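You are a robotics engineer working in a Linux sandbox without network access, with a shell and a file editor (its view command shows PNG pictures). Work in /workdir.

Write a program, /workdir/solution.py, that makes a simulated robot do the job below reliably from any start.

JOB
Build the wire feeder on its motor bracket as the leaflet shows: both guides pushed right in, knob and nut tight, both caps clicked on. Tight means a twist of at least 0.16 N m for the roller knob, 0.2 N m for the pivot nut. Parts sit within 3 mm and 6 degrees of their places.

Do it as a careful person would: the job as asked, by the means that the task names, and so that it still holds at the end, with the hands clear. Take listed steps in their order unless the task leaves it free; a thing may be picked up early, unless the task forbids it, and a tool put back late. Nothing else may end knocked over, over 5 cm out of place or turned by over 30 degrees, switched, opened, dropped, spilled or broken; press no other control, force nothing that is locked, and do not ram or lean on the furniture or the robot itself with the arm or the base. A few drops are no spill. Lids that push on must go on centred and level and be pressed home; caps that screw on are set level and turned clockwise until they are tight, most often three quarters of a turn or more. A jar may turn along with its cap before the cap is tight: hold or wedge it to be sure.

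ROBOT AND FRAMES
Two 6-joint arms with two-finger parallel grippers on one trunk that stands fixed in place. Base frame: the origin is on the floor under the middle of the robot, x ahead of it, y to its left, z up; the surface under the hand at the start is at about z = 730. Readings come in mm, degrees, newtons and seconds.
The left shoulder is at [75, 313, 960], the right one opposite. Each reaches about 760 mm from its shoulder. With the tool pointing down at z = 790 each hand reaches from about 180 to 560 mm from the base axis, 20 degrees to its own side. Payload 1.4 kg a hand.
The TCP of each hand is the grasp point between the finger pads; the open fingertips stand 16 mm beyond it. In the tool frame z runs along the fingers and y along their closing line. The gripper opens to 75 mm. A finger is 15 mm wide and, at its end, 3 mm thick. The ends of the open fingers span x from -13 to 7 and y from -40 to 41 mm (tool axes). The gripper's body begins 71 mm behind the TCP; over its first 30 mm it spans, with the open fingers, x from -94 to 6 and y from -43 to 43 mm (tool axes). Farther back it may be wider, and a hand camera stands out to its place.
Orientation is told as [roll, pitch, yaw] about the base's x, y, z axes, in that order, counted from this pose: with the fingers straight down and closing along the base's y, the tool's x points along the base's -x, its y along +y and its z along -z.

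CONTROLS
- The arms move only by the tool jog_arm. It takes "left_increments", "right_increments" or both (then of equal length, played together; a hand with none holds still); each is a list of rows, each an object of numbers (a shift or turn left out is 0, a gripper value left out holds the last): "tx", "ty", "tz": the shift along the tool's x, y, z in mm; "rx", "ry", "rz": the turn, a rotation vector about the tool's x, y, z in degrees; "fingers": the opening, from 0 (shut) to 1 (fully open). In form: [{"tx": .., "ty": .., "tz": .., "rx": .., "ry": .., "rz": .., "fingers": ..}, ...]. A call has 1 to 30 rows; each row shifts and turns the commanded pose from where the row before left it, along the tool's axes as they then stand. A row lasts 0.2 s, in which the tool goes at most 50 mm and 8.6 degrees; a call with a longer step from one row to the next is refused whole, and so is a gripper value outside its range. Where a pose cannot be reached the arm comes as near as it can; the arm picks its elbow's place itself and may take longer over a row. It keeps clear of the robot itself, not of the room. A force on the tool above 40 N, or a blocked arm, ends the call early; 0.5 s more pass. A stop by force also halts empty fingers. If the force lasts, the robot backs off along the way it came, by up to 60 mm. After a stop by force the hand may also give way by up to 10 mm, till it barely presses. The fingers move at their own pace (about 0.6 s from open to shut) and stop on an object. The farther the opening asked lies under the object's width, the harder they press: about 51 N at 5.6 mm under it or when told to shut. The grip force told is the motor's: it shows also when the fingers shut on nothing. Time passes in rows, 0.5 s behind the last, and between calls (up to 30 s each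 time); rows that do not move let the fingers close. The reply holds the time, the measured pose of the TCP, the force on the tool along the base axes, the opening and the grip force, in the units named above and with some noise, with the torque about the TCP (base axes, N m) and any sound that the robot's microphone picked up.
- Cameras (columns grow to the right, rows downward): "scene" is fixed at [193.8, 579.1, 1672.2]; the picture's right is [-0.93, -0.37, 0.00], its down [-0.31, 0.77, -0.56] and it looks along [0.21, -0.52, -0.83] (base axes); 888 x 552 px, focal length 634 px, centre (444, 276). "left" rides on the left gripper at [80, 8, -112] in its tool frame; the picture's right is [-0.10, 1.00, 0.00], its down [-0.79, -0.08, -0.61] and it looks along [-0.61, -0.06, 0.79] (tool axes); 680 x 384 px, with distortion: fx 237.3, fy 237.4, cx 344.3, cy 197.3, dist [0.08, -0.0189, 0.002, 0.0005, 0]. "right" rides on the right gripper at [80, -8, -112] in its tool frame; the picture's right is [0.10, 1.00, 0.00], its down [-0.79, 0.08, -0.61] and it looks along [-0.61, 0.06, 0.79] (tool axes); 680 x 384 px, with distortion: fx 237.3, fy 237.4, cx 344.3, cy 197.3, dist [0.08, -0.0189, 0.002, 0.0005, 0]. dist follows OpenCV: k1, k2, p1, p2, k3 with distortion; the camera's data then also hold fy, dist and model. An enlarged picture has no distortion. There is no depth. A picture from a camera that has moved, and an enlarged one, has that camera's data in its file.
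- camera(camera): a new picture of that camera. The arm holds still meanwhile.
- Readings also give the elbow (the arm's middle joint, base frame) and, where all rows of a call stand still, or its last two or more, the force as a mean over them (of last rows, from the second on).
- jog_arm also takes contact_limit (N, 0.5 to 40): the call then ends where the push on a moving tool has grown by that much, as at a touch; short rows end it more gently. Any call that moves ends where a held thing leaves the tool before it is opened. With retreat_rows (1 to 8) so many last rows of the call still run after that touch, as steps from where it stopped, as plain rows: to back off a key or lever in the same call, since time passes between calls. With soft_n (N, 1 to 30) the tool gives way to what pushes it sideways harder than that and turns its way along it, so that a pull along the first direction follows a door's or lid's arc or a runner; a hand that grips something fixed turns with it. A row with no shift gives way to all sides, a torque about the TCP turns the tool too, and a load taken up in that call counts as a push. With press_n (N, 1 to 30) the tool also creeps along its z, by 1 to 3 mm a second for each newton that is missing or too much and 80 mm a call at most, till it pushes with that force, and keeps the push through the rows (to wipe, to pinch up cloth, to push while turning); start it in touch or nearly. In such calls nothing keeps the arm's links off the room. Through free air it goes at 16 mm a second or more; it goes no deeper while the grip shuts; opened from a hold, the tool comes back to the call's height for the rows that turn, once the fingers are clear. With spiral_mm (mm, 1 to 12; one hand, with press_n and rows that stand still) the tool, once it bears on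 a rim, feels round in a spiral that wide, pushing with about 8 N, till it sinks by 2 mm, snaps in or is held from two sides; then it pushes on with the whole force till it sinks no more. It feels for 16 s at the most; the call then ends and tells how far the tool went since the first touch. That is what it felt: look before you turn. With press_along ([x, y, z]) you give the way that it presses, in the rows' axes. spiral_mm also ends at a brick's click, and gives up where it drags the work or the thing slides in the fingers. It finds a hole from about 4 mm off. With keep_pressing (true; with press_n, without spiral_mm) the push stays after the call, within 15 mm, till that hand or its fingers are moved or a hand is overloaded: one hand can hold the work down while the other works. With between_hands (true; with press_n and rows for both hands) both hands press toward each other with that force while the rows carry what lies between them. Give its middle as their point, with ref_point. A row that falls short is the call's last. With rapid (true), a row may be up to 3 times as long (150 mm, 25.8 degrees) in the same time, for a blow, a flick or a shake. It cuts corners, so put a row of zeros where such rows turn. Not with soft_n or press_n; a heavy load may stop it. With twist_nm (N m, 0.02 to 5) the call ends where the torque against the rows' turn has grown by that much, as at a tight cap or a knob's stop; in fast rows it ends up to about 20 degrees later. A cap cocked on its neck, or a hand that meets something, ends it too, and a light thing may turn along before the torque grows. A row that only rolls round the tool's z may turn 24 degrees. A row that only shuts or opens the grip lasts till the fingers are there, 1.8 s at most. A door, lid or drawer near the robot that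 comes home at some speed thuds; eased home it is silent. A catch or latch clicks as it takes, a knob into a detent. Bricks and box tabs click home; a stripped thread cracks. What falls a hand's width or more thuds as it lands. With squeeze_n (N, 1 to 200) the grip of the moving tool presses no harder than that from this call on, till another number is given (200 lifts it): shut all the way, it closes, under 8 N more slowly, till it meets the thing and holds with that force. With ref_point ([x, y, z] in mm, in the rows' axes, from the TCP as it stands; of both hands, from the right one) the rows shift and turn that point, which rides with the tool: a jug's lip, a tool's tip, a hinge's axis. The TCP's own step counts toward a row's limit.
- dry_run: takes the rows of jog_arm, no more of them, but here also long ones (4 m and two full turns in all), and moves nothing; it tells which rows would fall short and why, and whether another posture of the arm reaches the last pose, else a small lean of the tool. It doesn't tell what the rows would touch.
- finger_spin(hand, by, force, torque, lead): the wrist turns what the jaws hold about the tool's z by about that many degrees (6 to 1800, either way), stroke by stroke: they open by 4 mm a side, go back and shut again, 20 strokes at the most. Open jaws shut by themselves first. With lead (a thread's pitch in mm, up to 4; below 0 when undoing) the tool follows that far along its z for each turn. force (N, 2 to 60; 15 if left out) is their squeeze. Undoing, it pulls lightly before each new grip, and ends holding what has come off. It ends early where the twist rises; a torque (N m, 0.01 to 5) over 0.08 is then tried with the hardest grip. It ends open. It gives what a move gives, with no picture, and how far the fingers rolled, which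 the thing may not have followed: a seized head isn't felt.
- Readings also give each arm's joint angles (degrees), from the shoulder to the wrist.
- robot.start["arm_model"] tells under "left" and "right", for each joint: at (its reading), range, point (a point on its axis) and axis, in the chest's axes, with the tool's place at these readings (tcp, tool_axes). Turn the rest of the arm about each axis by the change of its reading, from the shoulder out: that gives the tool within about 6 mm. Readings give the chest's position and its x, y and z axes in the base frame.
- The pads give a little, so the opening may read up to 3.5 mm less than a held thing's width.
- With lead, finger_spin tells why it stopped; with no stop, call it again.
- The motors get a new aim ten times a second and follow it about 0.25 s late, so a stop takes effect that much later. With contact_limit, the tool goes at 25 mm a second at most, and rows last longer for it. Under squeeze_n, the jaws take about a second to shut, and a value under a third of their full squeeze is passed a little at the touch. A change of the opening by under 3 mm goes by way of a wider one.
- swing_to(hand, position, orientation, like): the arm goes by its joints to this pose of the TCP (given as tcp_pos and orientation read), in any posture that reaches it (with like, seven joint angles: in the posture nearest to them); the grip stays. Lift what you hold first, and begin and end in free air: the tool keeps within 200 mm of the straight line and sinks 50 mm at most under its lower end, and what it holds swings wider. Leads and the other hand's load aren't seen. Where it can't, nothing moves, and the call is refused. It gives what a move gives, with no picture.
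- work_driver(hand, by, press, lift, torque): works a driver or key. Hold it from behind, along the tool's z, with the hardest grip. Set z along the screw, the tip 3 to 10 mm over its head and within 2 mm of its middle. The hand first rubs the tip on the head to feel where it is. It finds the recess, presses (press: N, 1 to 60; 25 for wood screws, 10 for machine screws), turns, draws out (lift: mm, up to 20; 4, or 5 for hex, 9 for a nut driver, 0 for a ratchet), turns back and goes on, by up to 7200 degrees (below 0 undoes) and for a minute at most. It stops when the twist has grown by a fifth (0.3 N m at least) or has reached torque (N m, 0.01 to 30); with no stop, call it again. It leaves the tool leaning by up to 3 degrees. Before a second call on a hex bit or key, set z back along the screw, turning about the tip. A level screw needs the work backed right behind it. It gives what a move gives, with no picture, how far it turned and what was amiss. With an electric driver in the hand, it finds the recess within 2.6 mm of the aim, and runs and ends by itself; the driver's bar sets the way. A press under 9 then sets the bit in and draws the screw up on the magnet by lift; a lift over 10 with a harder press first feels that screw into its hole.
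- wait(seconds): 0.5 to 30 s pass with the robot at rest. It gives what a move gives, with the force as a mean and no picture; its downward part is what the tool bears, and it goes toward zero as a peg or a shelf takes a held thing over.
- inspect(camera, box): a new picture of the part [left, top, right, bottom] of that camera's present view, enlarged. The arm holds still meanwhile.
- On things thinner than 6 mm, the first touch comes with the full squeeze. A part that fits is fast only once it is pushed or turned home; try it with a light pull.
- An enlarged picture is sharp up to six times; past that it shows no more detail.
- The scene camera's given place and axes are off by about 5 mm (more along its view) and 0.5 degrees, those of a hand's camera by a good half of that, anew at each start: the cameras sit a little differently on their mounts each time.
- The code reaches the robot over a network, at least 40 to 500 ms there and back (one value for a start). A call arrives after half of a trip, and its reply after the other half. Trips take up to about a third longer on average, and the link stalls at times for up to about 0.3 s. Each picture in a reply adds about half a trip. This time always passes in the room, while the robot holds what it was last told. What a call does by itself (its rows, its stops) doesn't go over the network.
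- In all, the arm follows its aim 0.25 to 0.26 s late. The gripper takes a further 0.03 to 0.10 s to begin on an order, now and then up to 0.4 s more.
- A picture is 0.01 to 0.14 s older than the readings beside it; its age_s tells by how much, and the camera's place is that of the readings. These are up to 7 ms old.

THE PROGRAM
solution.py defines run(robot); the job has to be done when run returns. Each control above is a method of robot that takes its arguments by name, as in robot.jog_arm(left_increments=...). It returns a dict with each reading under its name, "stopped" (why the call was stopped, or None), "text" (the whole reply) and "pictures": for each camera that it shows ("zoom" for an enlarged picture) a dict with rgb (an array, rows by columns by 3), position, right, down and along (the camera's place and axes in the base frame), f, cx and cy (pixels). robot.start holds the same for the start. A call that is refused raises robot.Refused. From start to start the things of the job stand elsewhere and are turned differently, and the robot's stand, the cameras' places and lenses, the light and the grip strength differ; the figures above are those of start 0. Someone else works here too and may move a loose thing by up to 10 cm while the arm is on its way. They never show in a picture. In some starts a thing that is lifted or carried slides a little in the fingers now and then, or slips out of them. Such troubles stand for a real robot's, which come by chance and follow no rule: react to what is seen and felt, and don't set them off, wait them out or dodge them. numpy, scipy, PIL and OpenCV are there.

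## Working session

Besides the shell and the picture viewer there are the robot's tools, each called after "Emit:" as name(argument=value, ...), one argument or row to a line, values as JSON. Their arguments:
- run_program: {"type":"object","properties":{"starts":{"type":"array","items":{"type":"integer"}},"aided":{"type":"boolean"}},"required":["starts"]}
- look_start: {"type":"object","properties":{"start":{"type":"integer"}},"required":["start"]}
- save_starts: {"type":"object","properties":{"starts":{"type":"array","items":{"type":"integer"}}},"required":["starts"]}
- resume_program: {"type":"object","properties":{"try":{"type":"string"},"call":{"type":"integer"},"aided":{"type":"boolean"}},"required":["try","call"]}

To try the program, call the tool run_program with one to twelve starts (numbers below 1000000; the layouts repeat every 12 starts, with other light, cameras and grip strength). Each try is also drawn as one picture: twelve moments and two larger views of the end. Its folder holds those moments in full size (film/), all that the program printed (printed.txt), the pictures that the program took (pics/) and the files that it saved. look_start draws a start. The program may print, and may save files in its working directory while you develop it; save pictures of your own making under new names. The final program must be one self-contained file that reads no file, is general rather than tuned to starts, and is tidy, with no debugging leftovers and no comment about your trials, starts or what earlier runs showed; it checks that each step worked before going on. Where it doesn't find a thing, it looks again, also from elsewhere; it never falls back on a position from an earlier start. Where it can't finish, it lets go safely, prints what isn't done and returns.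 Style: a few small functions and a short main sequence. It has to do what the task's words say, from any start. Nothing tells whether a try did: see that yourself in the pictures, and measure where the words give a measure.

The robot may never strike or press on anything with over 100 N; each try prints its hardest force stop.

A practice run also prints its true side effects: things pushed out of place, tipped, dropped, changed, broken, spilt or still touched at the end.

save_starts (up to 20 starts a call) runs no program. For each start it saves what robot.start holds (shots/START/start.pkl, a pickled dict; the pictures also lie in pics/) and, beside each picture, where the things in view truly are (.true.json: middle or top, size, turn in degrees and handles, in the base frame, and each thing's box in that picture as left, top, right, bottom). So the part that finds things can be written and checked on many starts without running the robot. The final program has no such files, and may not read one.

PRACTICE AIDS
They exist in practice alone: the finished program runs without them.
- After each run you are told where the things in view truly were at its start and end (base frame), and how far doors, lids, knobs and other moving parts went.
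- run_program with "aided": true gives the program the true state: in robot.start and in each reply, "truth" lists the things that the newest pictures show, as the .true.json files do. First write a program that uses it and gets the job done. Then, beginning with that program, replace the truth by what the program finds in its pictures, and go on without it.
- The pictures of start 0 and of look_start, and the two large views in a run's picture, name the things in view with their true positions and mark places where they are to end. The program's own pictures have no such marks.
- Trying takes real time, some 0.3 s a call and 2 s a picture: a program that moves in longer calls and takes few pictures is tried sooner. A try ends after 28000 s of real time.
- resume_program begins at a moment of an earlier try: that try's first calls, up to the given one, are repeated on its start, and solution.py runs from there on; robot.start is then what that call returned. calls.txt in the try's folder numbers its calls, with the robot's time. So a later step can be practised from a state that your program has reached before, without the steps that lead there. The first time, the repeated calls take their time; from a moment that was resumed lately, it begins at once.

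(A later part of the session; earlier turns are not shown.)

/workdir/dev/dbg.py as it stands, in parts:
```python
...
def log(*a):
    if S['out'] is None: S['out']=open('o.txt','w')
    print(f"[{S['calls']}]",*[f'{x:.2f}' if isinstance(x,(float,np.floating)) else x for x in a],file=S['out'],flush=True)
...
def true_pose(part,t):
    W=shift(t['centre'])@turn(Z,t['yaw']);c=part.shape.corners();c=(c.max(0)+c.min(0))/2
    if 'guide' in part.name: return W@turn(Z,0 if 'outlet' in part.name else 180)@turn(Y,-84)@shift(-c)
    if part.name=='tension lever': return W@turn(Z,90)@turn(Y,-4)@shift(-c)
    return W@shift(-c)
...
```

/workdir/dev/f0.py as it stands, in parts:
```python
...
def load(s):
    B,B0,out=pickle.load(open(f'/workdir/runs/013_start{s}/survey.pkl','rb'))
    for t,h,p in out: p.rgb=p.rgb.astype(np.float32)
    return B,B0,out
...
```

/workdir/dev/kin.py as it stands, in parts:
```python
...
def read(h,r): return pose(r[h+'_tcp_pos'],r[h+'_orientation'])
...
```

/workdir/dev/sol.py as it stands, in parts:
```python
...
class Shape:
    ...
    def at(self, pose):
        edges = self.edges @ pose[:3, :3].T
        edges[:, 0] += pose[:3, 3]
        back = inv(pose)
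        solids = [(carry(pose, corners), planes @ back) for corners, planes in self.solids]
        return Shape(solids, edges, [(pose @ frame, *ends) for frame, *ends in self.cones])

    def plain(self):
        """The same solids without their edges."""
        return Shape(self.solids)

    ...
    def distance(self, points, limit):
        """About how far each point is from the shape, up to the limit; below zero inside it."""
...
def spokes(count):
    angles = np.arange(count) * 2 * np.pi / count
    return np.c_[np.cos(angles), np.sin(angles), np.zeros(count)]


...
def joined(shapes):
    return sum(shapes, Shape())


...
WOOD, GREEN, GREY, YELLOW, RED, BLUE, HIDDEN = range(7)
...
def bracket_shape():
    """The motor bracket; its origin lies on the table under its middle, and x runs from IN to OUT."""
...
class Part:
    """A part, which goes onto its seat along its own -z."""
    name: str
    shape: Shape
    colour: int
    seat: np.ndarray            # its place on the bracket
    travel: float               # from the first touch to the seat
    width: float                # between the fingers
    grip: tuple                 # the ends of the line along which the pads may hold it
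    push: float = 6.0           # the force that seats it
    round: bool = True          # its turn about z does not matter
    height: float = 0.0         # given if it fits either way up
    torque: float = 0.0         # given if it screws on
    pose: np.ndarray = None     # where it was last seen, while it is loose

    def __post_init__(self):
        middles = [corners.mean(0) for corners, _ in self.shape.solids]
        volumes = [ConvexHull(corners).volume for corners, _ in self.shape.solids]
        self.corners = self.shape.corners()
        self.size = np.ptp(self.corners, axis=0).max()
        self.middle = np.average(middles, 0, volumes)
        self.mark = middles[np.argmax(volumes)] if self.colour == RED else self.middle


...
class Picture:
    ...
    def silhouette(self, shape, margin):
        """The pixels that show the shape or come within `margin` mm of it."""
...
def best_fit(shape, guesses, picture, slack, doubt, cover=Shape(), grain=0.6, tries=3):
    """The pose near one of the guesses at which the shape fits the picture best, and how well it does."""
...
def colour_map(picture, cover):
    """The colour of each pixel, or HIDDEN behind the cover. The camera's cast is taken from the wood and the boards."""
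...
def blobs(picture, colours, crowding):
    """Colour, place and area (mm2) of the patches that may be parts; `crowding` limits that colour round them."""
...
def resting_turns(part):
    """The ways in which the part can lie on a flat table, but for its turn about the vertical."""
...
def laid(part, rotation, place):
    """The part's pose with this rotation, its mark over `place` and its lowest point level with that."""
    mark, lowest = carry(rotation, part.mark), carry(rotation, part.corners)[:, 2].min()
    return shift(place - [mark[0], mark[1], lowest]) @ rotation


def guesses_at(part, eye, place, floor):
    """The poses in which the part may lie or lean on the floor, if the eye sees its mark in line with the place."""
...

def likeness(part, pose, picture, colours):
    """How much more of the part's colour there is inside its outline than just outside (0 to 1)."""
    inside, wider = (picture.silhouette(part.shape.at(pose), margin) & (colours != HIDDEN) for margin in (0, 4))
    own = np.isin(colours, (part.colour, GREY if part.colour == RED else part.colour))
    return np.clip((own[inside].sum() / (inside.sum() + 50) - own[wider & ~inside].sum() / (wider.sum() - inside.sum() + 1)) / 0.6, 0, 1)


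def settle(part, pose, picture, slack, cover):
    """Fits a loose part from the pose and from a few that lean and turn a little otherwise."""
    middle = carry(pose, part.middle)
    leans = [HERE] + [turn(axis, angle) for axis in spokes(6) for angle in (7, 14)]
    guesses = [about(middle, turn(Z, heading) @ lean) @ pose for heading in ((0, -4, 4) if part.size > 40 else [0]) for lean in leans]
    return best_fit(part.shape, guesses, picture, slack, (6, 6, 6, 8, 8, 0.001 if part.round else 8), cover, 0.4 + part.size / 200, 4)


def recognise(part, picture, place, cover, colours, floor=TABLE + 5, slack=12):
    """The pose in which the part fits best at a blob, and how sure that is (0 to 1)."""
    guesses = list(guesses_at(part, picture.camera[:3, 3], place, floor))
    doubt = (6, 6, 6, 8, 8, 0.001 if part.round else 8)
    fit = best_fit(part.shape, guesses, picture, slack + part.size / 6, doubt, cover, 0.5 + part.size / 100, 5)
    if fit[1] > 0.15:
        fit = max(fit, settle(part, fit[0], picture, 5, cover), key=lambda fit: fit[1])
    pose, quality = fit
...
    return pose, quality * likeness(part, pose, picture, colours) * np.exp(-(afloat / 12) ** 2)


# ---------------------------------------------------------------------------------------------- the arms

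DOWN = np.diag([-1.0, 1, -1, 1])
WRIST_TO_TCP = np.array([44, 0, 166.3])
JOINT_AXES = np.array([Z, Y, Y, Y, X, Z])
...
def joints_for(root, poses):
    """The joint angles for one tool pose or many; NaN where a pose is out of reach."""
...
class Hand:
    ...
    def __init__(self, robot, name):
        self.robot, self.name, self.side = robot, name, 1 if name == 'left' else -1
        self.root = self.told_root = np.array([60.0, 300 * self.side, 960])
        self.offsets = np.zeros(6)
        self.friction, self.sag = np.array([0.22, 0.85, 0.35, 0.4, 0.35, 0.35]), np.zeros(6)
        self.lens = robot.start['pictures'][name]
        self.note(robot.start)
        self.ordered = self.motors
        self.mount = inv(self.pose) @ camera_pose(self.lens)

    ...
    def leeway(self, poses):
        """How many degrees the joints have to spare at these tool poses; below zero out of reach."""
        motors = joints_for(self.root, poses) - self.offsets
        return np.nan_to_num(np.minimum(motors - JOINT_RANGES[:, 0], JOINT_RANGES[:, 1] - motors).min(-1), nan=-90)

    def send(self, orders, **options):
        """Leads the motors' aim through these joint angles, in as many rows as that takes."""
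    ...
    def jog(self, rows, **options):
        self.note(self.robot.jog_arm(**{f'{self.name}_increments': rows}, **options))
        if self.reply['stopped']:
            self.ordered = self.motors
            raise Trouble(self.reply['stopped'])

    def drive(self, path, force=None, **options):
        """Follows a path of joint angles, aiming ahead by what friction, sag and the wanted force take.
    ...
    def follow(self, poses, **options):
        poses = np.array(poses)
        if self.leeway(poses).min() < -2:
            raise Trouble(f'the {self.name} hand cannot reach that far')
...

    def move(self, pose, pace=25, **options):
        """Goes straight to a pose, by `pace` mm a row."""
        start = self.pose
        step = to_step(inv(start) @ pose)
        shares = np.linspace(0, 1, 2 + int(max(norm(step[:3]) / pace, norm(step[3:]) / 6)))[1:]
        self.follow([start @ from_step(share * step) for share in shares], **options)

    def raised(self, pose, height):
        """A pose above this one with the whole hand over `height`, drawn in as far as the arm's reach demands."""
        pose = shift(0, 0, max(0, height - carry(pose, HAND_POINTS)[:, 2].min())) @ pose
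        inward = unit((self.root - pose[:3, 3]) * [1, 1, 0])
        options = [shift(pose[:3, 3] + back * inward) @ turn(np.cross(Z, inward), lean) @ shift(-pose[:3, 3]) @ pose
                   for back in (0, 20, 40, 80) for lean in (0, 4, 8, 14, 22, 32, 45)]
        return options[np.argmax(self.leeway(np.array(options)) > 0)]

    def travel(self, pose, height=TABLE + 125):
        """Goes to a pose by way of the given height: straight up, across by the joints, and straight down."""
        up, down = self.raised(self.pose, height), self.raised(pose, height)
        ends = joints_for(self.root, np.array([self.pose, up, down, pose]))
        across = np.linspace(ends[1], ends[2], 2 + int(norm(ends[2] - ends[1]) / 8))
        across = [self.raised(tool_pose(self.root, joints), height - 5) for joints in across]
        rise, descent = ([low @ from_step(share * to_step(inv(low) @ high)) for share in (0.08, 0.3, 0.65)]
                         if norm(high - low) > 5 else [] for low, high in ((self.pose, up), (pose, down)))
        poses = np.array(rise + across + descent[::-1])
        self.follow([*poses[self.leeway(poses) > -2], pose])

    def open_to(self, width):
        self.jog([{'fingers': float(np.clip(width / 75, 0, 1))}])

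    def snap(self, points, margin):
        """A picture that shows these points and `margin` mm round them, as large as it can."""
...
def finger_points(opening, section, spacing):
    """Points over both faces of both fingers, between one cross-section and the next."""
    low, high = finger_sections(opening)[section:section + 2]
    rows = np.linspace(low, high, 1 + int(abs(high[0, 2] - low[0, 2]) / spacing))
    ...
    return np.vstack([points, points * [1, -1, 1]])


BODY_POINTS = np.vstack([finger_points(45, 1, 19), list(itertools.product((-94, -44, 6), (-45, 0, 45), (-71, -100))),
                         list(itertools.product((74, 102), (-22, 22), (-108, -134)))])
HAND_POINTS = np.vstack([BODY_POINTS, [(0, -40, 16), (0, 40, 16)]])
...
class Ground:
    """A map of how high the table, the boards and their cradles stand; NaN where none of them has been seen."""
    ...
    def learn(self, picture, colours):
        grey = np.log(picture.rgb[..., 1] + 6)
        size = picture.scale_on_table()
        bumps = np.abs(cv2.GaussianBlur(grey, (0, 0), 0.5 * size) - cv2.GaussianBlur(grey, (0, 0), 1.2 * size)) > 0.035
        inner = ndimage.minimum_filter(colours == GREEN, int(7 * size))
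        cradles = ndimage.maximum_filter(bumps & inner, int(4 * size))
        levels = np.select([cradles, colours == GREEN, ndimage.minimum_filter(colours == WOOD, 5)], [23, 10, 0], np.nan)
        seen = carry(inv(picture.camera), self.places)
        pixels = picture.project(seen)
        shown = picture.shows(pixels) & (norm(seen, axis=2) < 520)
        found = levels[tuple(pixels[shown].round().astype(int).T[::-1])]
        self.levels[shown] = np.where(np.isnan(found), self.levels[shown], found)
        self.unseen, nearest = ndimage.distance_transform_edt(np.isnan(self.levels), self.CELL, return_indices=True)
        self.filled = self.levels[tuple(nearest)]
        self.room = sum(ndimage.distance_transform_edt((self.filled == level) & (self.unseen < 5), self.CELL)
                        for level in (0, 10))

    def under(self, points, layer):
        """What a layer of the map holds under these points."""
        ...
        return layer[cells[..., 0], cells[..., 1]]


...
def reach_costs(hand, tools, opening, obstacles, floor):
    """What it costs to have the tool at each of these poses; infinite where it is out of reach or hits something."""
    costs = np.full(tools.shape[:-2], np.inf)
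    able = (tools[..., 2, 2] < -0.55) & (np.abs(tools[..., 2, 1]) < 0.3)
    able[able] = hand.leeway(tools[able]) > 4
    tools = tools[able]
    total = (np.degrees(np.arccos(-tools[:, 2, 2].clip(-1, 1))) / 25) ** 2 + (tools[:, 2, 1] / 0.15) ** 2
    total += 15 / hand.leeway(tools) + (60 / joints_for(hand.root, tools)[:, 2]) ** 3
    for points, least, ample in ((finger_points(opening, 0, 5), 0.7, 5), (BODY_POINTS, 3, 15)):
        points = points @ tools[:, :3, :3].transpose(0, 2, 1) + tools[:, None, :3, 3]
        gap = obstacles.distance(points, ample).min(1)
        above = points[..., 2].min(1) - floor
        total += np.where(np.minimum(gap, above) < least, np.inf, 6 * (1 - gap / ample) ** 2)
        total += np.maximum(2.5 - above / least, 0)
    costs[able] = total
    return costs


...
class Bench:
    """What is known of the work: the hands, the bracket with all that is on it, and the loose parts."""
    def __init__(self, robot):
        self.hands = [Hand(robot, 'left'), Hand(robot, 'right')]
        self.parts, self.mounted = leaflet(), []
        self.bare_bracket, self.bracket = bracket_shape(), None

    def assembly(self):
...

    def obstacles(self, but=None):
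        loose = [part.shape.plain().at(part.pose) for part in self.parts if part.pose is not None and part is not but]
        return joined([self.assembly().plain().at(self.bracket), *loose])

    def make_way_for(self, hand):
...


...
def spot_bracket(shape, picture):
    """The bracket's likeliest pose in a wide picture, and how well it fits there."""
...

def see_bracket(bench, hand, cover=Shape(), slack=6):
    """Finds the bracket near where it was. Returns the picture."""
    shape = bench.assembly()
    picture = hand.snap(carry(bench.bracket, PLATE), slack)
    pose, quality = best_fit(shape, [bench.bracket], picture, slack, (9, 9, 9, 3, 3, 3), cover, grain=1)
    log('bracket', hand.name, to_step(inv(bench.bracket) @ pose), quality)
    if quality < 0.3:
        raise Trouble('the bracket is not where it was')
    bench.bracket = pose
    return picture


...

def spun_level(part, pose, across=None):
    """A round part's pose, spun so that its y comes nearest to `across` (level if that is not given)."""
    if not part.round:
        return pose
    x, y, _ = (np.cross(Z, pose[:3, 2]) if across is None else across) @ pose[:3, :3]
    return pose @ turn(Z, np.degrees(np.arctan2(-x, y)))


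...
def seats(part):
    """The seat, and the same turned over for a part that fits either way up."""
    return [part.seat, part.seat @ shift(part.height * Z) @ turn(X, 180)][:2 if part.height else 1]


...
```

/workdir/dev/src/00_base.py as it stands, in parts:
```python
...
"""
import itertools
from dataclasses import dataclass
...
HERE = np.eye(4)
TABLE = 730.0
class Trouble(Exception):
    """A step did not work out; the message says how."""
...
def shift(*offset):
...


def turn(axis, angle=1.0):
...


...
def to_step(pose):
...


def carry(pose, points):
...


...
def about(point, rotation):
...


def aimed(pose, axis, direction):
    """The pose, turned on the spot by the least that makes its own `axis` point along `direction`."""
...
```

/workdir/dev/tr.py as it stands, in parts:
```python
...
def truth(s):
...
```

View /workdir/dev/v/m.png

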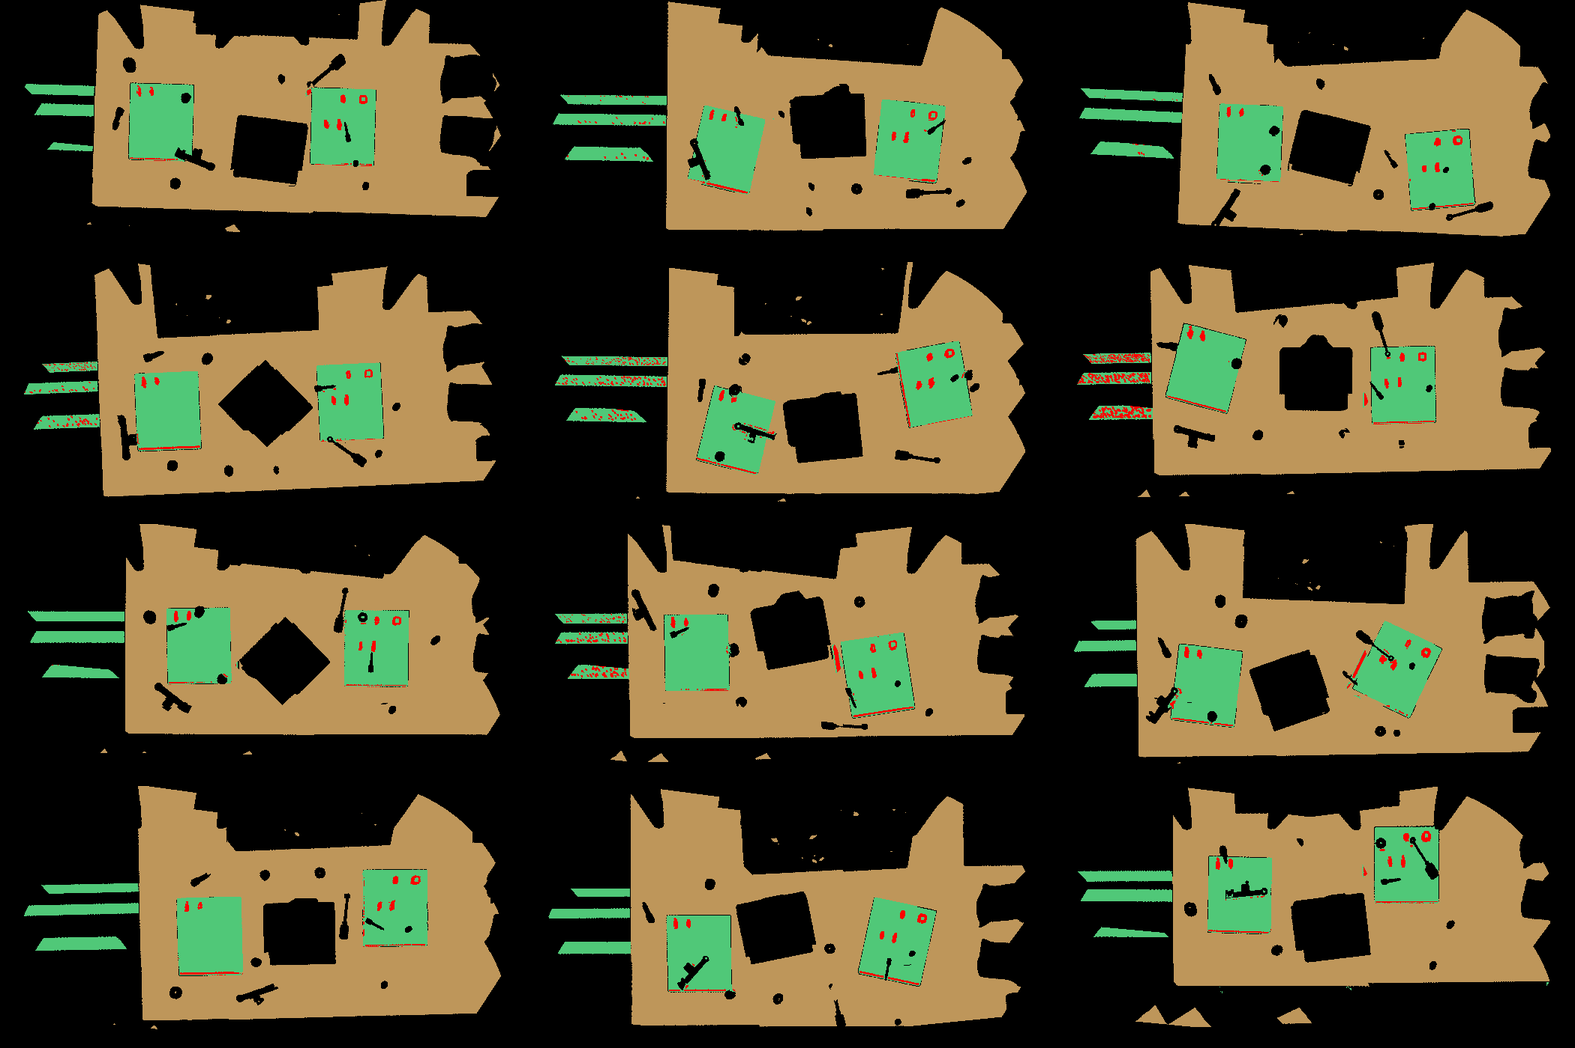

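```bash
cd /workdir/dev; python3 - <<'E'
p='src/45_ground.py';s=open(p).read()
s=s.replace("inner = ndimage.minimum_filter(colours == GREEN, int(7 * size))","inner = ndimage.minimum_filter(colours == GREEN, int(7 * size)) & ~ndimage.maximum_filter(wood, int(20 * size))")
s=s.replace("        inner =","        wood = ndimage.minimum_filter(colours == WOOD, 3 + int(2 * size))\n        inner =")
s=s.replace("ndimage.minimum_filter(colours == WOOD, 5)]","wood]")
open(p,'w').write(s)

p='src/60_bench.py';s=open(p).read()
s=s[:s.index('def spun_level')]
s=s.replace("self.bare_bracket, self.bracket = bracket_shape(), None","self.bare_bracket, self.bracket = bracket_shape(), None\n        self.ground = Ground()")
s=s.replace('''    def obstacles(self, but=None):
        loose = [part.shape.plain().at(part.pose) for part in self.parts if''','''    def loose(self):
        return [part for part in self.parts if part not in self.mounted]

    def obstacles(self, but=None):
        loose = [part.shape.plain().at(part.pose) for part in self.loose() if''')
s=s.replace('''def see_bracket(''','''def find_bracket(bench):
    for ahead, hand in itertools.product((340, 270, 420), bench.hands):
        bench.make_way_for(hand)
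        hand.travel(hand.raised(shift(ahead, 80 * hand.side, 950) @ turn(Y, -15) @ DOWN, TABLE + 165), TABLE + 165)
        area = [(ahead + x, y * hand.side, TABLE + 50) for x in (-60, 260) for y in (-220, 200)]
        pose, quality = spot_bracket(bench.assembly(), hand.snap(area, 0))
        log('spot', pose[:3, 3], quality)
        if quality > 0.45:
            bench.bracket = pose
            return
    raise Trouble('the bracket is not to be found')


def see_bracket(''')
open('src/50_bench.py','w').write(s)

p='src/20_things.py';s=open(p).read()
s=s.replace("    push: float = 6.0           # the force that seats it\n","    clicks: bool = False        # it snaps on\n").replace("push=20","clicks=True")
s=s.replace("    pose: np.ndarray = None     # where it was last seen, while it is loose\n","    pose: np.ndarray = None     # where it was last seen, while it is loose\n    sure: float = 0.0           # how sure it is that it still lies there\n")
open(p,'w').write(s)

p='src/37_colour.py';s=open(p).read()
s=s[:s.index('def likeness')]+'''def likeness(part, pose, picture, colours):
    """How much more of the part's colour there is inside its outline than just outside (0 to 1)."""
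    inside, wider = (picture.silhouette(part.shape.at(pose), margin) & (colours != HIDDEN) for margin in (0, 4))
    own = np.isin(colours, (part.colour, GREY if part.colour == RED else part.colour))
    contrast = own[inside].sum() / (inside.sum() + 50) - own[wider & ~inside].sum() / (wider.sum() - inside.sum() + 1)
    return np.clip(contrast / 0.6, 0, 1)


def settle(part, pose, picture, slack, cover):
    """Fits a loose part from the pose and from a few that lean and turn a little otherwise."""
    leans = [HERE] + [turn(axis, angle) for axis in spokes(6) for angle in (7, 14)]
    guesses = [about(carry(pose, part.middle), turn(Z, heading) @ lean) @ pose
               for heading in ((0, -4, 4) if part.size > 40 else [0]) for lean in leans]
    doubt = (6, 6, 6, 8, 8, 0.001 if part.round else 8)
    return best_fit(part.shape, guesses, picture, slack, doubt, cover, 0.4 + part.size / 200, 4)


def recognise(part, picture, colours, cover, place, hints=(), floor=TABLE + 5):
    """The pose in which the part fits best at a blob or near a hint, and how sure that is (0 to 1)."""
    guesses = list(guesses_at(part, picture.camera[:3, 3], place, floor))
    doubt = (6, 6, 6, 8, 8, 0.001 if part.round else 8)
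    fits = [best_fit(part.shape, guesses, picture, 12 + part.size / 6, doubt, cover, 0.5 + part.size / 100, 5)]
    if fits[0][1] > 0.15:
        fits.append(settle(part, fits[0][0], picture, 5, cover))
    fits += [settle(part, hint, picture, 12, cover) for hint in hints]
    rated = []
    for pose, quality in fits:
        afloat = max(0, abs(carry(pose, part.corners)[:, 2].min() - floor) - 10)
        rated.append((pose, quality * likeness(part, pose, picture, colours) * np.exp(-(afloat / 12) ** 2)))
    return max(rated, key=lambda fit: fit[1])
'''
open(p,'w').write(s)

p='src/40_arm.py';s=open(p).read()
s=s.replace("        self.lens = robot","        self.bulk = HAND_POINTS\n        self.lens = robot")
s=s.replace("carry(pose, HAND_POINTS)[:, 2].min()))","carry(pose, self.bulk)[:, 2].min()))")
s=s.replace('''        if self.leeway(poses).min() < -2:
            raise Trouble(f'the {self.name} hand cannot reach that far')
        self.drive(joints_for(self.root, poses), **options)''','''        within = self.leeway(poses) > -2
        if not within[-1]:
            raise Trouble(f'the {self.name} hand cannot reach that far')
        self.drive(joints_for(self.root, poses[within]), **options)''')
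s=s.replace('''        poses = np.array(rise + across + descent[::-1])
        self.follow([*poses[self.leeway(poses) > -2], pose])''','''        self.follow(rise + across + descent[::-1] + [pose])''')
s=s.replace('''    def open_to(self, width):
        self.jog([{'fingers': float(np.clip(width / 75, 0, 1))}])
''','''    def lift(self, by):
        self.move(self.raised(shift(by * Z) @ self.pose, TABLE), pace=12)

    def open_to(self, width):
        self.jog([{'fingers': float(np.clip(width / 75, 0, 1))}])

    def shut(self, squeeze=200):
        self.jog([{'fingers': 0}], squeeze_n=squeeze)

    def relax(self):
        """Takes the push off whatever the tool bears on."""
        self.send([self.motors + self.sag])

    def let_go(self):
        self.relax()
        self.open_to(self.opening + 10)
        self.bulk = HAND_POINTS
''')
open(p,'w').write(s)
E
rm src/60_bench.py src/50_plan.py
cat > src/55_look.py <<'E'
# ---------------------------------------------------------------------------------------------- finding the parts

DOUBTFUL, SURE = 0.2, 0.45


def identify(bench, hand, suspects, place, floor):
    """Looks closely at a blob and notes the suspect that fits it best, unless that fitted better elsewhere."""
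    cover, best = bench.assembly().at(bench.bracket), (None, None, DOUBTFUL)
    for large in (False, True):
        group = [part for part in suspects if (part.size > 70) == large]
        if group and best[2] < 0.55:
            picture = hand.snap([place], 95 if large else 38)
            colours = colour_map(picture, cover)
            fits = [(part, *recognise(part, picture, colours, cover, place, floor=floor)) for part in group]
            log('blob', place, [(part.name, round(float(sure), 2)) for part, _, sure in fits])
            best = max(best, *fits, key=lambda fit: fit[2])
    part, pose, sure = best
    if part and sure > part.sure:
        part.pose, part.sure = pose, sure


def search(bench, hand, area, crowding):
    """Maps an area of the table and looks in it for the parts that are not surely known."""
    picture = hand.snap(area, 0)
    colours = colour_map(picture, bench.assembly().at(bench.bracket))
    bench.ground.learn(picture, colours)
    for colour, place, _ in blobs(picture, colours, crowding):
        suspects = [part for part in bench.loose() if part.colour == colour]
        known = joined(part.shape.plain().at(part.pose) for part in bench.loose() if part.sure > SURE)
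        on_table = bench.ground.under(place, bench.ground.unseen) < 22
        if on_table and known.distance(place, 20) > 12 and any(part.sure < SURE for part in suspects):
            identify(bench, hand, suspects, place, TABLE + 5)


def survey(bench, wanted=None, crowding=0.6):
    """Searches the whole table, or till the wanted part is found."""
    for hand in bench.hands[::-1]:
        bench.make_way_for(hand)
        hand.open_to(75)
        for ahead, lean, near, far in ((230, 0, 150, 350), (380, 5, 320, 520), (490, 18, 480, 690)):
            hand.travel(hand.raised(shift(ahead, 240 * hand.side, 945) @ turn(Y, -lean) @ DOWN, TABLE))
            for span in ((-50, 270), (230, 550)):
                search(bench, hand, [(x, y * hand.side, TABLE + 10) for x in (near, far) for y in span], crowding)
                if wanted and wanted.sure > SURE:
                    return


def viewpoints(bench, place, distance):
    """Hands and tool poses from which a place can be seen: the nearer hand first, and each from several sides."""
    for hand in sorted(bench.hands, key=lambda hand: norm(place - hand.root)):
        heading = np.degrees(np.arctan2(*(place - hand.root)[1::-1]))
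        for roll in (0, 75, -75):
            poses = np.array([shift(place) @ turn(Z, heading) @ turn(Y, -lean) @ turn(Z, roll) @ shift(distance * Z) @ DOWN
                              for lean in (0, 15, 30, 40)])
            for pose in poses[hand.leeway(poses) > 3][:1]:
                yield hand, hand.raised(pose, TABLE + 125)


def find_again(bench, part):
    """Looks for a part round where it was last, from several sides, and then all over the table."""
    if part.pose is not None:
        place = carry(part.pose, part.middle) * [1, 1, 0] + TABLE * Z
        for hand, pose in itertools.islice(viewpoints(bench, place, 200), 4):
            bench.make_way_for(hand)
            hand.travel(pose)
            hand.open_to(75)
            search(bench, hand, place + 130 * spokes(8), 0.7)
            if part.sure:
                return
    survey(bench, part, crowding=1.1)
    if not part.sure:
        raise Trouble(f'the {part.name} is not to be found')


def spun(part, pose, across):
    """A round part's pose, spun so that its y comes nearest to the given direction."""
    x, y, _ = across @ pose[:3, :3]
    return pose @ turn(Z, np.degrees(np.arctan2(-x, y))) if part.round else pose


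def see_loose(bench, hand, part):
    """Measures a loose part anew from close by, with the ground round it."""
    picture = hand.snap(carry(part.pose, part.corners), 20)
    cover = bench.obstacles(but=part)
    colours = colour_map(picture, cover)
    bench.ground.learn(picture, colours)
    pose, sure = recognise(part, picture, colours, cover, carry(part.pose, part.mark), [part.pose])
    log('loose', part.name, pose[:3, 3], pose[:3, 2], 'moved', pose[:3, 3] - part.pose[:3, 3], sure)
    if sure < max(DOUBTFUL, part.sure / 2):
        part.sure = 0
        raise Trouble(f'the {part.name} is not where it was')
    part.pose, part.sure = spun(part, pose, part.pose[:3, 1]), sure


def see_held(hand, part, held):
    """The part's pose in the tool's frame, measured near where it is thought to be, and else further off."""
    if hand.opening < part.width - 5:
        raise Trouble(f'the {part.name} has slipped out')
    doubt = (4, 0.5, 4, 0.5, 5, 0.001 if part.round else 5)
    best = HERE, 0.0
    for slack, swings in ((4, (0, -6, 6)), (10, range(-48, 49, 6))):
        picture = hand.snap(carry(hand.pose @ held, part.corners), slack + 2)
        spins = [0] if part.round else np.array(swings) / 2
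        guesses = [hand.pose @ about(11 * Z, turn(Y, tilt)) @ held @ turn(Z, spin) for tilt in swings for spin in spins]
        best = max(best, best_fit(part.shape, guesses, picture, slack, doubt), key=lambda fit: fit[1])
        if best[1] > 0.45:
            break
    pose, quality = best
    log('held', part.name, (inv(hand.pose) @ pose)[:3, 3], to_step(inv(hand.pose @ held) @ pose), quality)
    if quality < DOUBTFUL:
        raise Trouble(f'the {part.name} is not to be seen between the fingers')
    hand.bulk = np.vstack([HAND_POINTS, carry(inv(hand.pose) @ pose, part.corners)])
    return inv(hand.pose) @ pose
E
cat > src/60_plan.py <<'E'
# ---------------------------------------------------------------------------------------------- choosing grips

SPINS = np.array([turn(Z, spin) for spin in range(0, 360, 15)])
STOPOVER_COST = 14


def grips(part):
    """Tool poses in the part's frame, by spin about its z and by tilt and place of the pads, and their costs.

    A grip costs the more, the shorter the line that the pads hold.
    """
    poses = np.array([shift(point) @ turn(Y, tilt) @ DOWN @ shift(0, 0, -depth) for tilt in np.arange(-180, 180, 7.5)
                      for point in np.linspace(*part.grip, 5)[1:-1] for depth in (11, 13)])
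    x, _, z, _ = np.moveaxis(inv(poses) @ np.c_[np.linspace(*part.grip, 20), np.ones(20)].T, -2, 0)
    held = np.clip(np.minimum(np.minimum(16 - z, 6 - x), (x - z + 21) * 0.7) / 4, 0, 1).mean(-1)
    tools = SPINS[:, None] @ poses
    points = np.vstack([finger_points(part.width + 2, 0, 6), BODY_POINTS])
    free = part.shape.distance(placed(tools[:1] if part.round else tools, points), 1).min(-1) > 0
    return tools, np.where(free, 1.5 / (held + 0.01), np.inf)


def placed(poses, points):
    """The points as each of many poses carries them."""
    return points @ np.swapaxes(poses[..., :3, :3], -1, -2) + poses[..., None, :3, 3]


def reach_costs(hand, tools, opening, clearance):
    """What it costs to have the tool at each of these poses; infinite where it is out of reach or hits something."""
    costs = np.full(tools.shape[:-2], np.inf)
    able = (tools[..., 2, 2] < -0.55) & (np.abs(tools[..., 2, 1]) < 0.3)
    able[able] = hand.leeway(tools[able]) > 4
    tools = tools[able]
    total = (np.degrees(np.arccos(-tools[:, 2, 2].clip(-1, 1))) / 25) ** 2 + (tools[:, 2, 1] / 0.15) ** 2
    total += 15 / hand.leeway(tools) + (60 / joints_for(hand.root, tools)[:, 2]) ** 3
    for points, least, ample in ((finger_points(opening, 0, 5), 0.7, 5), (BODY_POINTS, 3, 15)):
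        gap = clearance(placed(tools, points), ample).min(-1)
        total += np.where(gap < least, np.inf, 6 * (1 - gap / ample) ** 2)
    costs[able] = total
    return costs


def table_costs(bench, hand, part, pose, tools, obstacles):
    """What each grip costs where the part lies on the table in this pose."""
    ground, corners = bench.ground, carry(pose, part.corners)
    floor = corners[:, 2].min()
    level = min(10, ground.under(corners[corners[:, 2] < floor + 1.5], ground.filled).min())

    def clearance(points, limit):
        rise = np.maximum(ground.under(points, ground.filled) - level, 0)
        rise += np.clip(2 * (ground.under(points, ground.unseen) - 20), 0, 200) * (points[..., 0] > 590)
        return np.minimum(obstacles.distance(points, limit), 2 * (points[..., 2] - floor - rise))

    return reach_costs(hand, pose @ tools, part.width + 12, clearance)


def seats(part):
    """The seat, and the same turned over for a part that fits either way up."""
    return np.array([part.seat, part.seat @ shift(part.height * Z) @ turn(X, 180)][:2 if part.height else 1])


def seat_costs(bench, hand, part, tools):
    """What each grip costs on each of the part's seats, which the hand must also be able to come up to."""
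    poses = np.array([bench.bracket @ seat @ tools for seat in seats(part)])
    before = shift(bench.bracket[:3, :3] @ part.seat[:3, 2] * (part.travel + 10) + 5 * Z) @ poses
    costs = reach_costs(hand, poses, part.width + 6, bench.assembly().at(bench.bracket).distance)
    return np.where(hand.leeway(before) > 2, costs, np.inf)


def any_spin(part, costs):
    return costs.min(0, keepdims=True) if part.round else costs


def free_spots(bench):
    """The roomiest places on the table to the left, in the middle and to the right, within easy reach."""
    ground = bench.ground
    for aside in (200, 0, -200):
        merit = np.minimum(ground.room, 70) - norm((ground.places[..., :2] - [370, aside]) / [25, 30], axis=2) ** 2
        cell = np.unravel_index(merit.argmax(), merit.shape)
        if ground.room[cell] > 25:
            yield np.array([*ground.places[cell][:2], TABLE + ground.filled[cell]])


class Routes:
    """The ways in which a part can get to its seat: in one grip, or laid down and taken anew in between."""

    def __init__(self, bench, part):
        self.bench, self.part = bench, part
        self.tools, self.holds = grips(part)
        self.direct = np.array([any_spin(part, seat_costs(bench, hand, part, self.tools).min(0)) for hand in bench.hands])

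    def resting_places(self):
        """Groups of poses on free spots: first one at rest, then those from which the part topples into it."""
        part, ground, obstacles = self.part, self.bench.ground, self.bench.obstacles(but=self.part)
        for spot, rest, heading in itertools.product(free_spots(self.bench), resting_turns(part), range(0, 360, 30)):
            leans = (0, -20, 20) if part.size < 40 and rest[2, 2] > -0.9 else [0]
            poses = [laid(part, turn(Z, heading) @ turn(Y, lean) @ rest, spot) for lean in leans]
            corners = carry(poses[0], part.corners)
            level = np.all(ground.under(corners, ground.filled) == spot[2] - TABLE)
            if level and ground.under(corners, ground.room).min() > 8 and obstacles.distance(corners, 12).min() > 10:
                yield poses

    @functools.cached_property
    def stopovers(self):
        """Poses in which the part may be let go, the cost of the way on from each, and that from each grip."""
        bench, part = self.bench, self.part
        groups, obstacles = list(self.resting_places()), bench.obstacles(but=part)
        if not groups:
            raise Trouble(f'there is no room to lay the {part.name} down')
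        poses, sizes = np.vstack(groups), [len(group) for group in groups]
        at_rest = np.repeat(np.cumsum(sizes) - sizes, sizes)
        costs = np.array([[any_spin(part, table_costs(bench, hand, part, pose, self.tools, obstacles))
                           for hand in bench.hands] for pose in poses])
        onward = self.direct
        for _ in range(4):
            remaining = (costs + self.holds + onward).min((1, 2, 3))[at_rest] + STOPOVER_COST
            onward = np.minimum(self.direct, (costs.T + remaining).T.min(0))
        return poses, remaining, onward

    def first_grip(self, bent_on=None):
        """The hand and the grip that begin the cheapest way, favouring what a hand is already bent on."""
        bench, part = self.bench, self.part
        part.pose = spun(part, part.pose, np.cross(Z, part.pose[:3, 2]))
        costs = np.array([table_costs(bench, hand, part, part.pose, self.tools, bench.obstacles(but=part)) + self.holds
                          for hand in bench.hands])
        if bent_on:
            turned = norm((part.pose @ self.tools - bent_on.pose)[..., :3, :3], axis=(-2, -1))
            costs[bench.hands.index(bent_on)] += 4 * np.minimum(turned - 1, 0)
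        totals = costs + self.direct
        if totals.min() > 8 + STOPOVER_COST:
            totals = costs + self.stopovers[2]
        which, *grip = np.unravel_index(totals.argmin(), totals.shape)
        log('plan', part.name, totals.min(), 'direct', (costs + self.direct).min(), 'here', costs.min(), which, 'spin', grip[0] * 15, 'tilt', grip[1] // 6 * 7.5 - 180, grip[1] % 6)
        if np.isinf(totals.min()):
            part.sure = 0
            raise Trouble(f'neither hand can take the {part.name} as it lies')
        return bench.hands[which], self.tools[tuple(grip)]

    def best_seat(self, hand, held):
        """The pose on the bracket to which the held part is best brought, and what that costs."""
        spins = SPINS if self.part.round else SPINS[:1]
        costs = seat_costs(self.bench, hand, self.part, spins @ inv(held))
        if self.part.torque:
            costs += 2 * sum(np.isinf(np.roll(costs, steps, 1)) for steps in range(1, 9))
        way_up, spin = np.unravel_index(costs.argmin(), costs.shape)
        return seats(self.part)[way_up] @ spins[spin], costs.min()

    def best_stopover(self, hand, held):
        """The pose in which the held part is best laid down."""
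        poses, remaining, _ = self.stopovers
        spins, obstacles = SPINS if self.part.round else SPINS[:1], self.bench.obstacles(but=self.part)
        costs = np.array([table_costs(self.bench, hand, self.part, pose, spins @ inv(held) @ shift(-2 * Z), obstacles)
                          for pose in poses]) + np.minimum(remaining, 200)[:, None]
        if np.isinf(costs.min()):
            raise Trouble(f'the {self.part.name} cannot be laid down as it is held')
        which, spin = np.unravel_index(costs.argmin(), costs.shape)
        log('stopover', poses[which][:3, 3], poses[which][:3, 2], costs.min(), remaining[which])
        return poses[which] @ spins[spin]
E
cat > src/70_work.py <<'E'
# ---------------------------------------------------------------------------------------------- handling the parts

def hover_over(bench, part, routes):
    """Brings a hand over the part, looking and choosing anew till the choice holds. Returns the hand and its grip."""
    hand, grip = routes.first_grip()
    for _ in range(4):
        chosen, tool = hand, part.pose @ grip
        bench.make_way_for(hand)
        hand.travel(hand.raised(shift(65 * Z) @ tool, TABLE))
        hand.open_to(part.width + 12)
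        see_loose(bench, hand, part)
        hand, grip = routes.first_grip(bent_on=hand)
        if hand is chosen and norm(to_step(inv(tool) @ part.pose @ grip)) < 30:
            return hand, grip
    raise Trouble(f'the {part.name} looks different from every side')


def pick(bench, hand, part, grip):
    """Takes the part that the hand hovers over; returns its pose in the tool's frame."""
    tool = part.pose @ grip
    hand.move(hand.raised(shift(25 * Z) @ tool, TABLE), pace=12)
    picture = hand.snap(carry(part.pose, part.corners), 8)
    pose, quality = settle(part, part.pose, picture, 5, bench.obstacles(but=part))
    change = carry(pose, np.mean(part.grip, 0)) - carry(part.pose, np.mean(part.grip, 0))
    log('near', change, quality)
    if quality < 0.3 or norm(change) > 8:
        raise Trouble(f'the {part.name} has moved')
    hand.move(shift(change) @ tool, pace=6)
    log('at grip', to_step(inv(shift(change) @ tool) @ hand.pose))
    held = inv(hand.pose) @ pose
    hand.shut()
    log('closed', hand.opening, hand.reply[hand.name + '_gripper_force'])
    if not -4 < hand.opening - part.width < 1.5:
        hand.open_to(part.width + 12)
        raise Trouble(f'the fingers missed the {part.name}')
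    part.sure = 0
    hand.lift(35)
    held = aimed(shift(-carry(held, np.mean(part.grip, 0)) * Y) @ held, Z, held[:3, 2] * [1, 0, 1])
    return see_held(hand, part, spun(part, held, Y))


def lay_down(hand, part, held, pose):
    hand.travel(hand.raised(shift(12 * Z) @ pose @ inv(held), TABLE))
    hand.move(shift(-3 * Z) @ pose @ inv(held), pace=3, force=np.zeros(3))
    hand.let_go()
    hand.lift(30)
    part.pose = pose


def insert(bench, hand, part, held, goal):
    """Feeds the held part onto its seat, looking after each step; returns its pose in the tool's frame."""
    nose = part.corners[:, 2].min() * Z
    hand.travel(bench.bracket @ shift((part.travel + 10) * part.seat[:3, 2]) @ goal @ inv(held))
    last, stuck = np.inf, 0
    for _ in range(30):
        see_bracket(bench, hand, part.shape.at(hand.pose @ held))
        held = see_held(hand, part, held)
        seat = bench.bracket @ part.seat
        off = inv(seat) @ hand.pose @ held @ inv(goal) @ part.seat
        *aside, height = carry(off, nose) - nose
        stuck = stuck + 1 if abs(last - height) < 1 and height < part.travel + 2 else 0
        last = height
        log('off', np.array(aside), height, to_step(off)[3:], stuck, hand.reply[hand.name + '_force'], hand.reply.get('sound'))
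        if height < (7.5 if part.torque else 0.8) and stuck or height < 1.5 and stuck > 4:
            return held
        step = 5 if height < part.travel + 6 else height - part.travel - 3
        force = seat[:3, :3] @ [*np.clip(np.multiply(aside, -0.5 * stuck), -2, 2), -2.5 * stuck]
        target = seat @ shift(0, 0, max(height - step, -1)) @ inv(part.seat) @ goal @ inv(held)
        hand.move(target, pace=2.5, force=force if height - step < part.travel + 2 else None)
        if stuck > 8:
            break
    raise Trouble(f'the {part.name} does not go on')


def swing(bench, hand, part, tool, way):
    """The tool poses, 7.5 degrees apart, through which the hand can turn about the part's seat from this one."""
    axis = bench.bracket @ part.seat
    poses = np.array([axis @ turn(Z, way * angle) @ inv(axis) @ tool for angle in np.arange(0, 230, 7.5)])
    obstacles = bench.assembly().at(bench.bracket)
    free = np.isfinite(reach_costs(hand, shift(3 * Z) @ poses, part.width + 8, obstacles.distance))
    return poses[:1 + np.argmin(np.r_[free[1:], False])]


def twist(hand):
    return hand.reply[f'{hand.name}_torque'][2]


def tighten(bench, hand, part):
    """Turns on slowly with a hard grip; tells whether the part then resists with well over its torque."""
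    hand.shut()
    axis, tool, twists = bench.bracket @ part.seat, hand.pose, [0]
    for angle in np.arange(1.5, min(45, 7.5 * len(swing(bench, hand, part, tool, -1)) - 7.5), 1.5):
        hand.follow([axis @ turn(Z, -angle) @ inv(axis) @ tool], force=-3 * Z)
        twists.append(twist(hand))
        if min(twists[-2:]) > part.torque + 0.2:
            break
    log('tighten', np.array(twists))
    return min(twists[-2:]) > part.torque + 0.2


def see_seated(bench, hand, part, height=0.0):
    """How far a part that should stand at about this height over its seat is off that seat: a shift and a turn."""
    see_bracket(bench, hand, part.shape.at(bench.bracket @ part.seat @ shift(height * Z)))
    seat = bench.bracket @ part.seat
    picture = hand.snap(carry(seat @ shift(height * Z), part.corners), 6)
    doubt = (3, 3, 3, 2, 2, 0.001 if part.round else 4)
    pose, quality = best_fit(part.shape, [seat @ shift(height * Z)], picture, 4, doubt, bench.assembly().at(bench.bracket))
    log('seated', part.name, to_step(inv(seat) @ pose), quality)
    if quality < DOUBTFUL:
        raise Trouble(f'the {part.name} is not on its seat')
    return to_step(inv(seat) @ pose)


def screw(bench, hand, part, held):
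    """Runs the held part down its thread, stroke by stroke, and tightens it."""
    height = (inv(bench.bracket @ part.seat) @ hand.pose @ held)[2, 3]
    for _ in range(25):
        hand.shut(20)
        try:
            hand.follow(swing(bench, hand, part, hand.pose, -1), force=-2 * Z, twist_nm=0.15)
        except Trouble:
            if 'torque' not in hand.reply['stopped']:
                raise
        resisted = hand.reply['stopped'] or twist(hand) > 0.17
        log('stroke', hand.reply['stopped'], twist(hand), hand.opening)
        height = see_seated(bench, hand, part, height)[2]
        if resisted and height < 1.2 and tighten(bench, hand, part):
            return
        hand.relax()
        hand.open_to(part.width + 12)
        tool = spun(part, bench.bracket @ part.seat @ shift(height * Z), hand.pose[:3, 1]) @ inv(spun(part, held, Y))
        hand.follow(swing(bench, hand, part, tool, 1))
    raise Trouble(f'the {part.name} does not get tight')


def mount(bench, part):
    """Takes the part once, and either puts it on or lays it down so that it can be taken better."""
    if not part.sure:
        find_again(bench, part)
    routes = Routes(bench, part)
    hand, grip = hover_over(bench, part, routes)
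    held = pick(bench, hand, part, grip)
    goal, cost = routes.best_seat(hand, held)
    log('seat cost', cost)
    if np.isinf(cost):
        lay_down(hand, part, held, routes.best_stopover(hand, held))
        return
    held = insert(bench, hand, part, held, goal)
    if part.torque:
        screw(bench, hand, part, held)
    hand.let_go()
    hand.lift(25)
    see_seated(bench, hand, part)
    bench.mounted.append(part)
E
sed -i 's/^import itertools/import functools\nimport itertools/' src/00_base.py; python3 build.py
cat > f5.py <<'E'
from f0 import *
import sol
sol.log=print
class R: pass
for s in map(int,sys.argv[1:]):
    B,B0,out=load(s);r=R();r.start=pickle.load(open(f'/workdir/shots/{s-12}/start.pkl','rb'));b=Bench(r);b.bracket=B;cov=b.assembly().at(B)
    for tag,h,p in out:
        if tag=='tile': b.ground.learn(p,colour_map(p,cov))
    print(s,list(free_spots(b)))
    for part in b.parts:
        tp=true_pose(part,tr.truth(s-12)[part.name])
        for tag,h,p in out:
            if tag==part.name and part.sure<.45:
                T,q=recognise(part,p,colour_map(p,cov),cov,carry(B@inv(B0)@tp,part.mark))
                if q>part.sure: part.pose,part.sure=T,q
    for part in b.parts:
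        if part.pose is None: print(part.name,'none');continue
        t=time.time()
        try: Routes(b,part).first_grip()
        except Trouble as e: print(e,part.pose[:3,2:].T.ravel())
        if time.time()-t>1: print('   t',time.time()-t)
E
python3 f5.py 14 16 21 | python3 -c "
import sys,re
for l in sys.stdin: print(re.sub(r'(\.\d)\d+',r'\1',l),end='')"
```

```text
14 [array([400., 184., 740.]), array([272.,  30., 730.]), array([ 336., -172.,  730.])]
plan inlet guide 5.6 direct 5.6 here 3.7 0 spin 180 tilt 75.0 4
plan outlet guide 5.2 direct 5.2 here 2.1 1 spin 180 tilt 75.0 5
plan drive roller 9.2 direct 9.2 here 7.1 1 spin 300 tilt -30.0 5
plan roller knob 3.1 direct 3.1 here 2.0 0 spin 0 tilt 0.0 0
plan pressure arm 5.8 direct 5.8 here 2.9 0 spin 345 tilt 0.0 3
plan pivot nut 3.8 direct 3.8 here 2.3 0 spin 0 tilt 0.0 0
plan pressure bearing 4.8 direct 4.8 here 4.0 1 spin 315 tilt 0.0 3
plan bearing cap inf direct inf here inf 0 spin 0 tilt -180.0 0
neither hand can take the bearing cap as it lies [   0.0   -0.0    1.    243.7  -317.4  745.8]
   t 19.7
plan tension lever 5.5 direct 5.5 here 4.4 1 spin 150 tilt -7.5 3
plan lever cap 3.7 direct 3.7 here 2.2 1 spin 180 tilt 22.5 2
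16 [array([390., 270., 730.]), array([494.,  10., 730.]), array([ 360., -256.,  730.])]
plan inlet guide 21.5 direct inf here 2.4 0 spin 0 tilt -90.0 2
   t 1.1
plan outlet guide 5.0 direct 5.0 here 2.7 1 spin 0 tilt -90.0 3
plan drive roller inf direct inf here inf 0 spin 0 tilt -180.0 0
neither hand can take the drive roller as it lies [  0.0  -0.0   1.   454.0 139.9 733.5]
   t 11.3
plan roller knob 3.6 direct 3.6 here 2.0 0 spin 0 tilt 0.0 0
plan pressure arm inf direct inf here inf 0 spin 0 tilt -180.0 0
neither hand can take the pressure arm as it lies [ -0.0   0.0   1.   357.2 133.3 731.9]
   t 5.6
plan pivot nut 4.7 direct 4.7 here 3.3 0 spin 30 tilt -22.5 2
plan pressure bearing 5.6 direct 5.6 here 3.1 1 spin 0 tilt -30.0 2
plan bearing cap 40.8 direct inf here 3.3 1 spin 30 tilt 135.0 1
   t 14.7
plan tension lever 5.7 direct 5.7 here 3.2 1 spin 270 tilt 22.5 3
plan lever cap 3.7 direct 3.7 here 3.3 1 spin 75 tilt 0.0 3
21 [array([370., 156., 740.]), array([370., 122., 740.]), array([ 300., -256.,  730.])]
plan inlet guide 5.5 direct 5.5 here 3.5 0 spin 180 tilt 75.0 4
plan outlet guide 3.3 direct 3.3 here 2.2 1 spin 0 tilt -90.0 2
plan drive roller 5.4 direct 5.4 here 3.0 0 spin 0 tilt 7.5 3
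plan roller knob 3.0 direct 3.0 here 2.2 1 spin 0 tilt -7.5 0
plan pressure arm 4.5 direct 4.5 here 2.0 1 spin 180 tilt 0.0 3
plan pivot nut 7.3 direct 7.3 here 5.2 0 spin 240 tilt -30.0 2
plan pressure bearing 7.4 direct 7.4 here 6.3 1 spin 345 tilt -15.0 5
plan bearing cap 3.6 direct 3.6 here 3.0 1 spin 0 tilt 0.0 3
plan tension lever 6.1 direct 6.1 here 3.9 1 spin 90 tilt 15.0 3
plan lever cap 3.4 direct 3.4 here 2.9 1 spin 0 tilt 0.0 3
```

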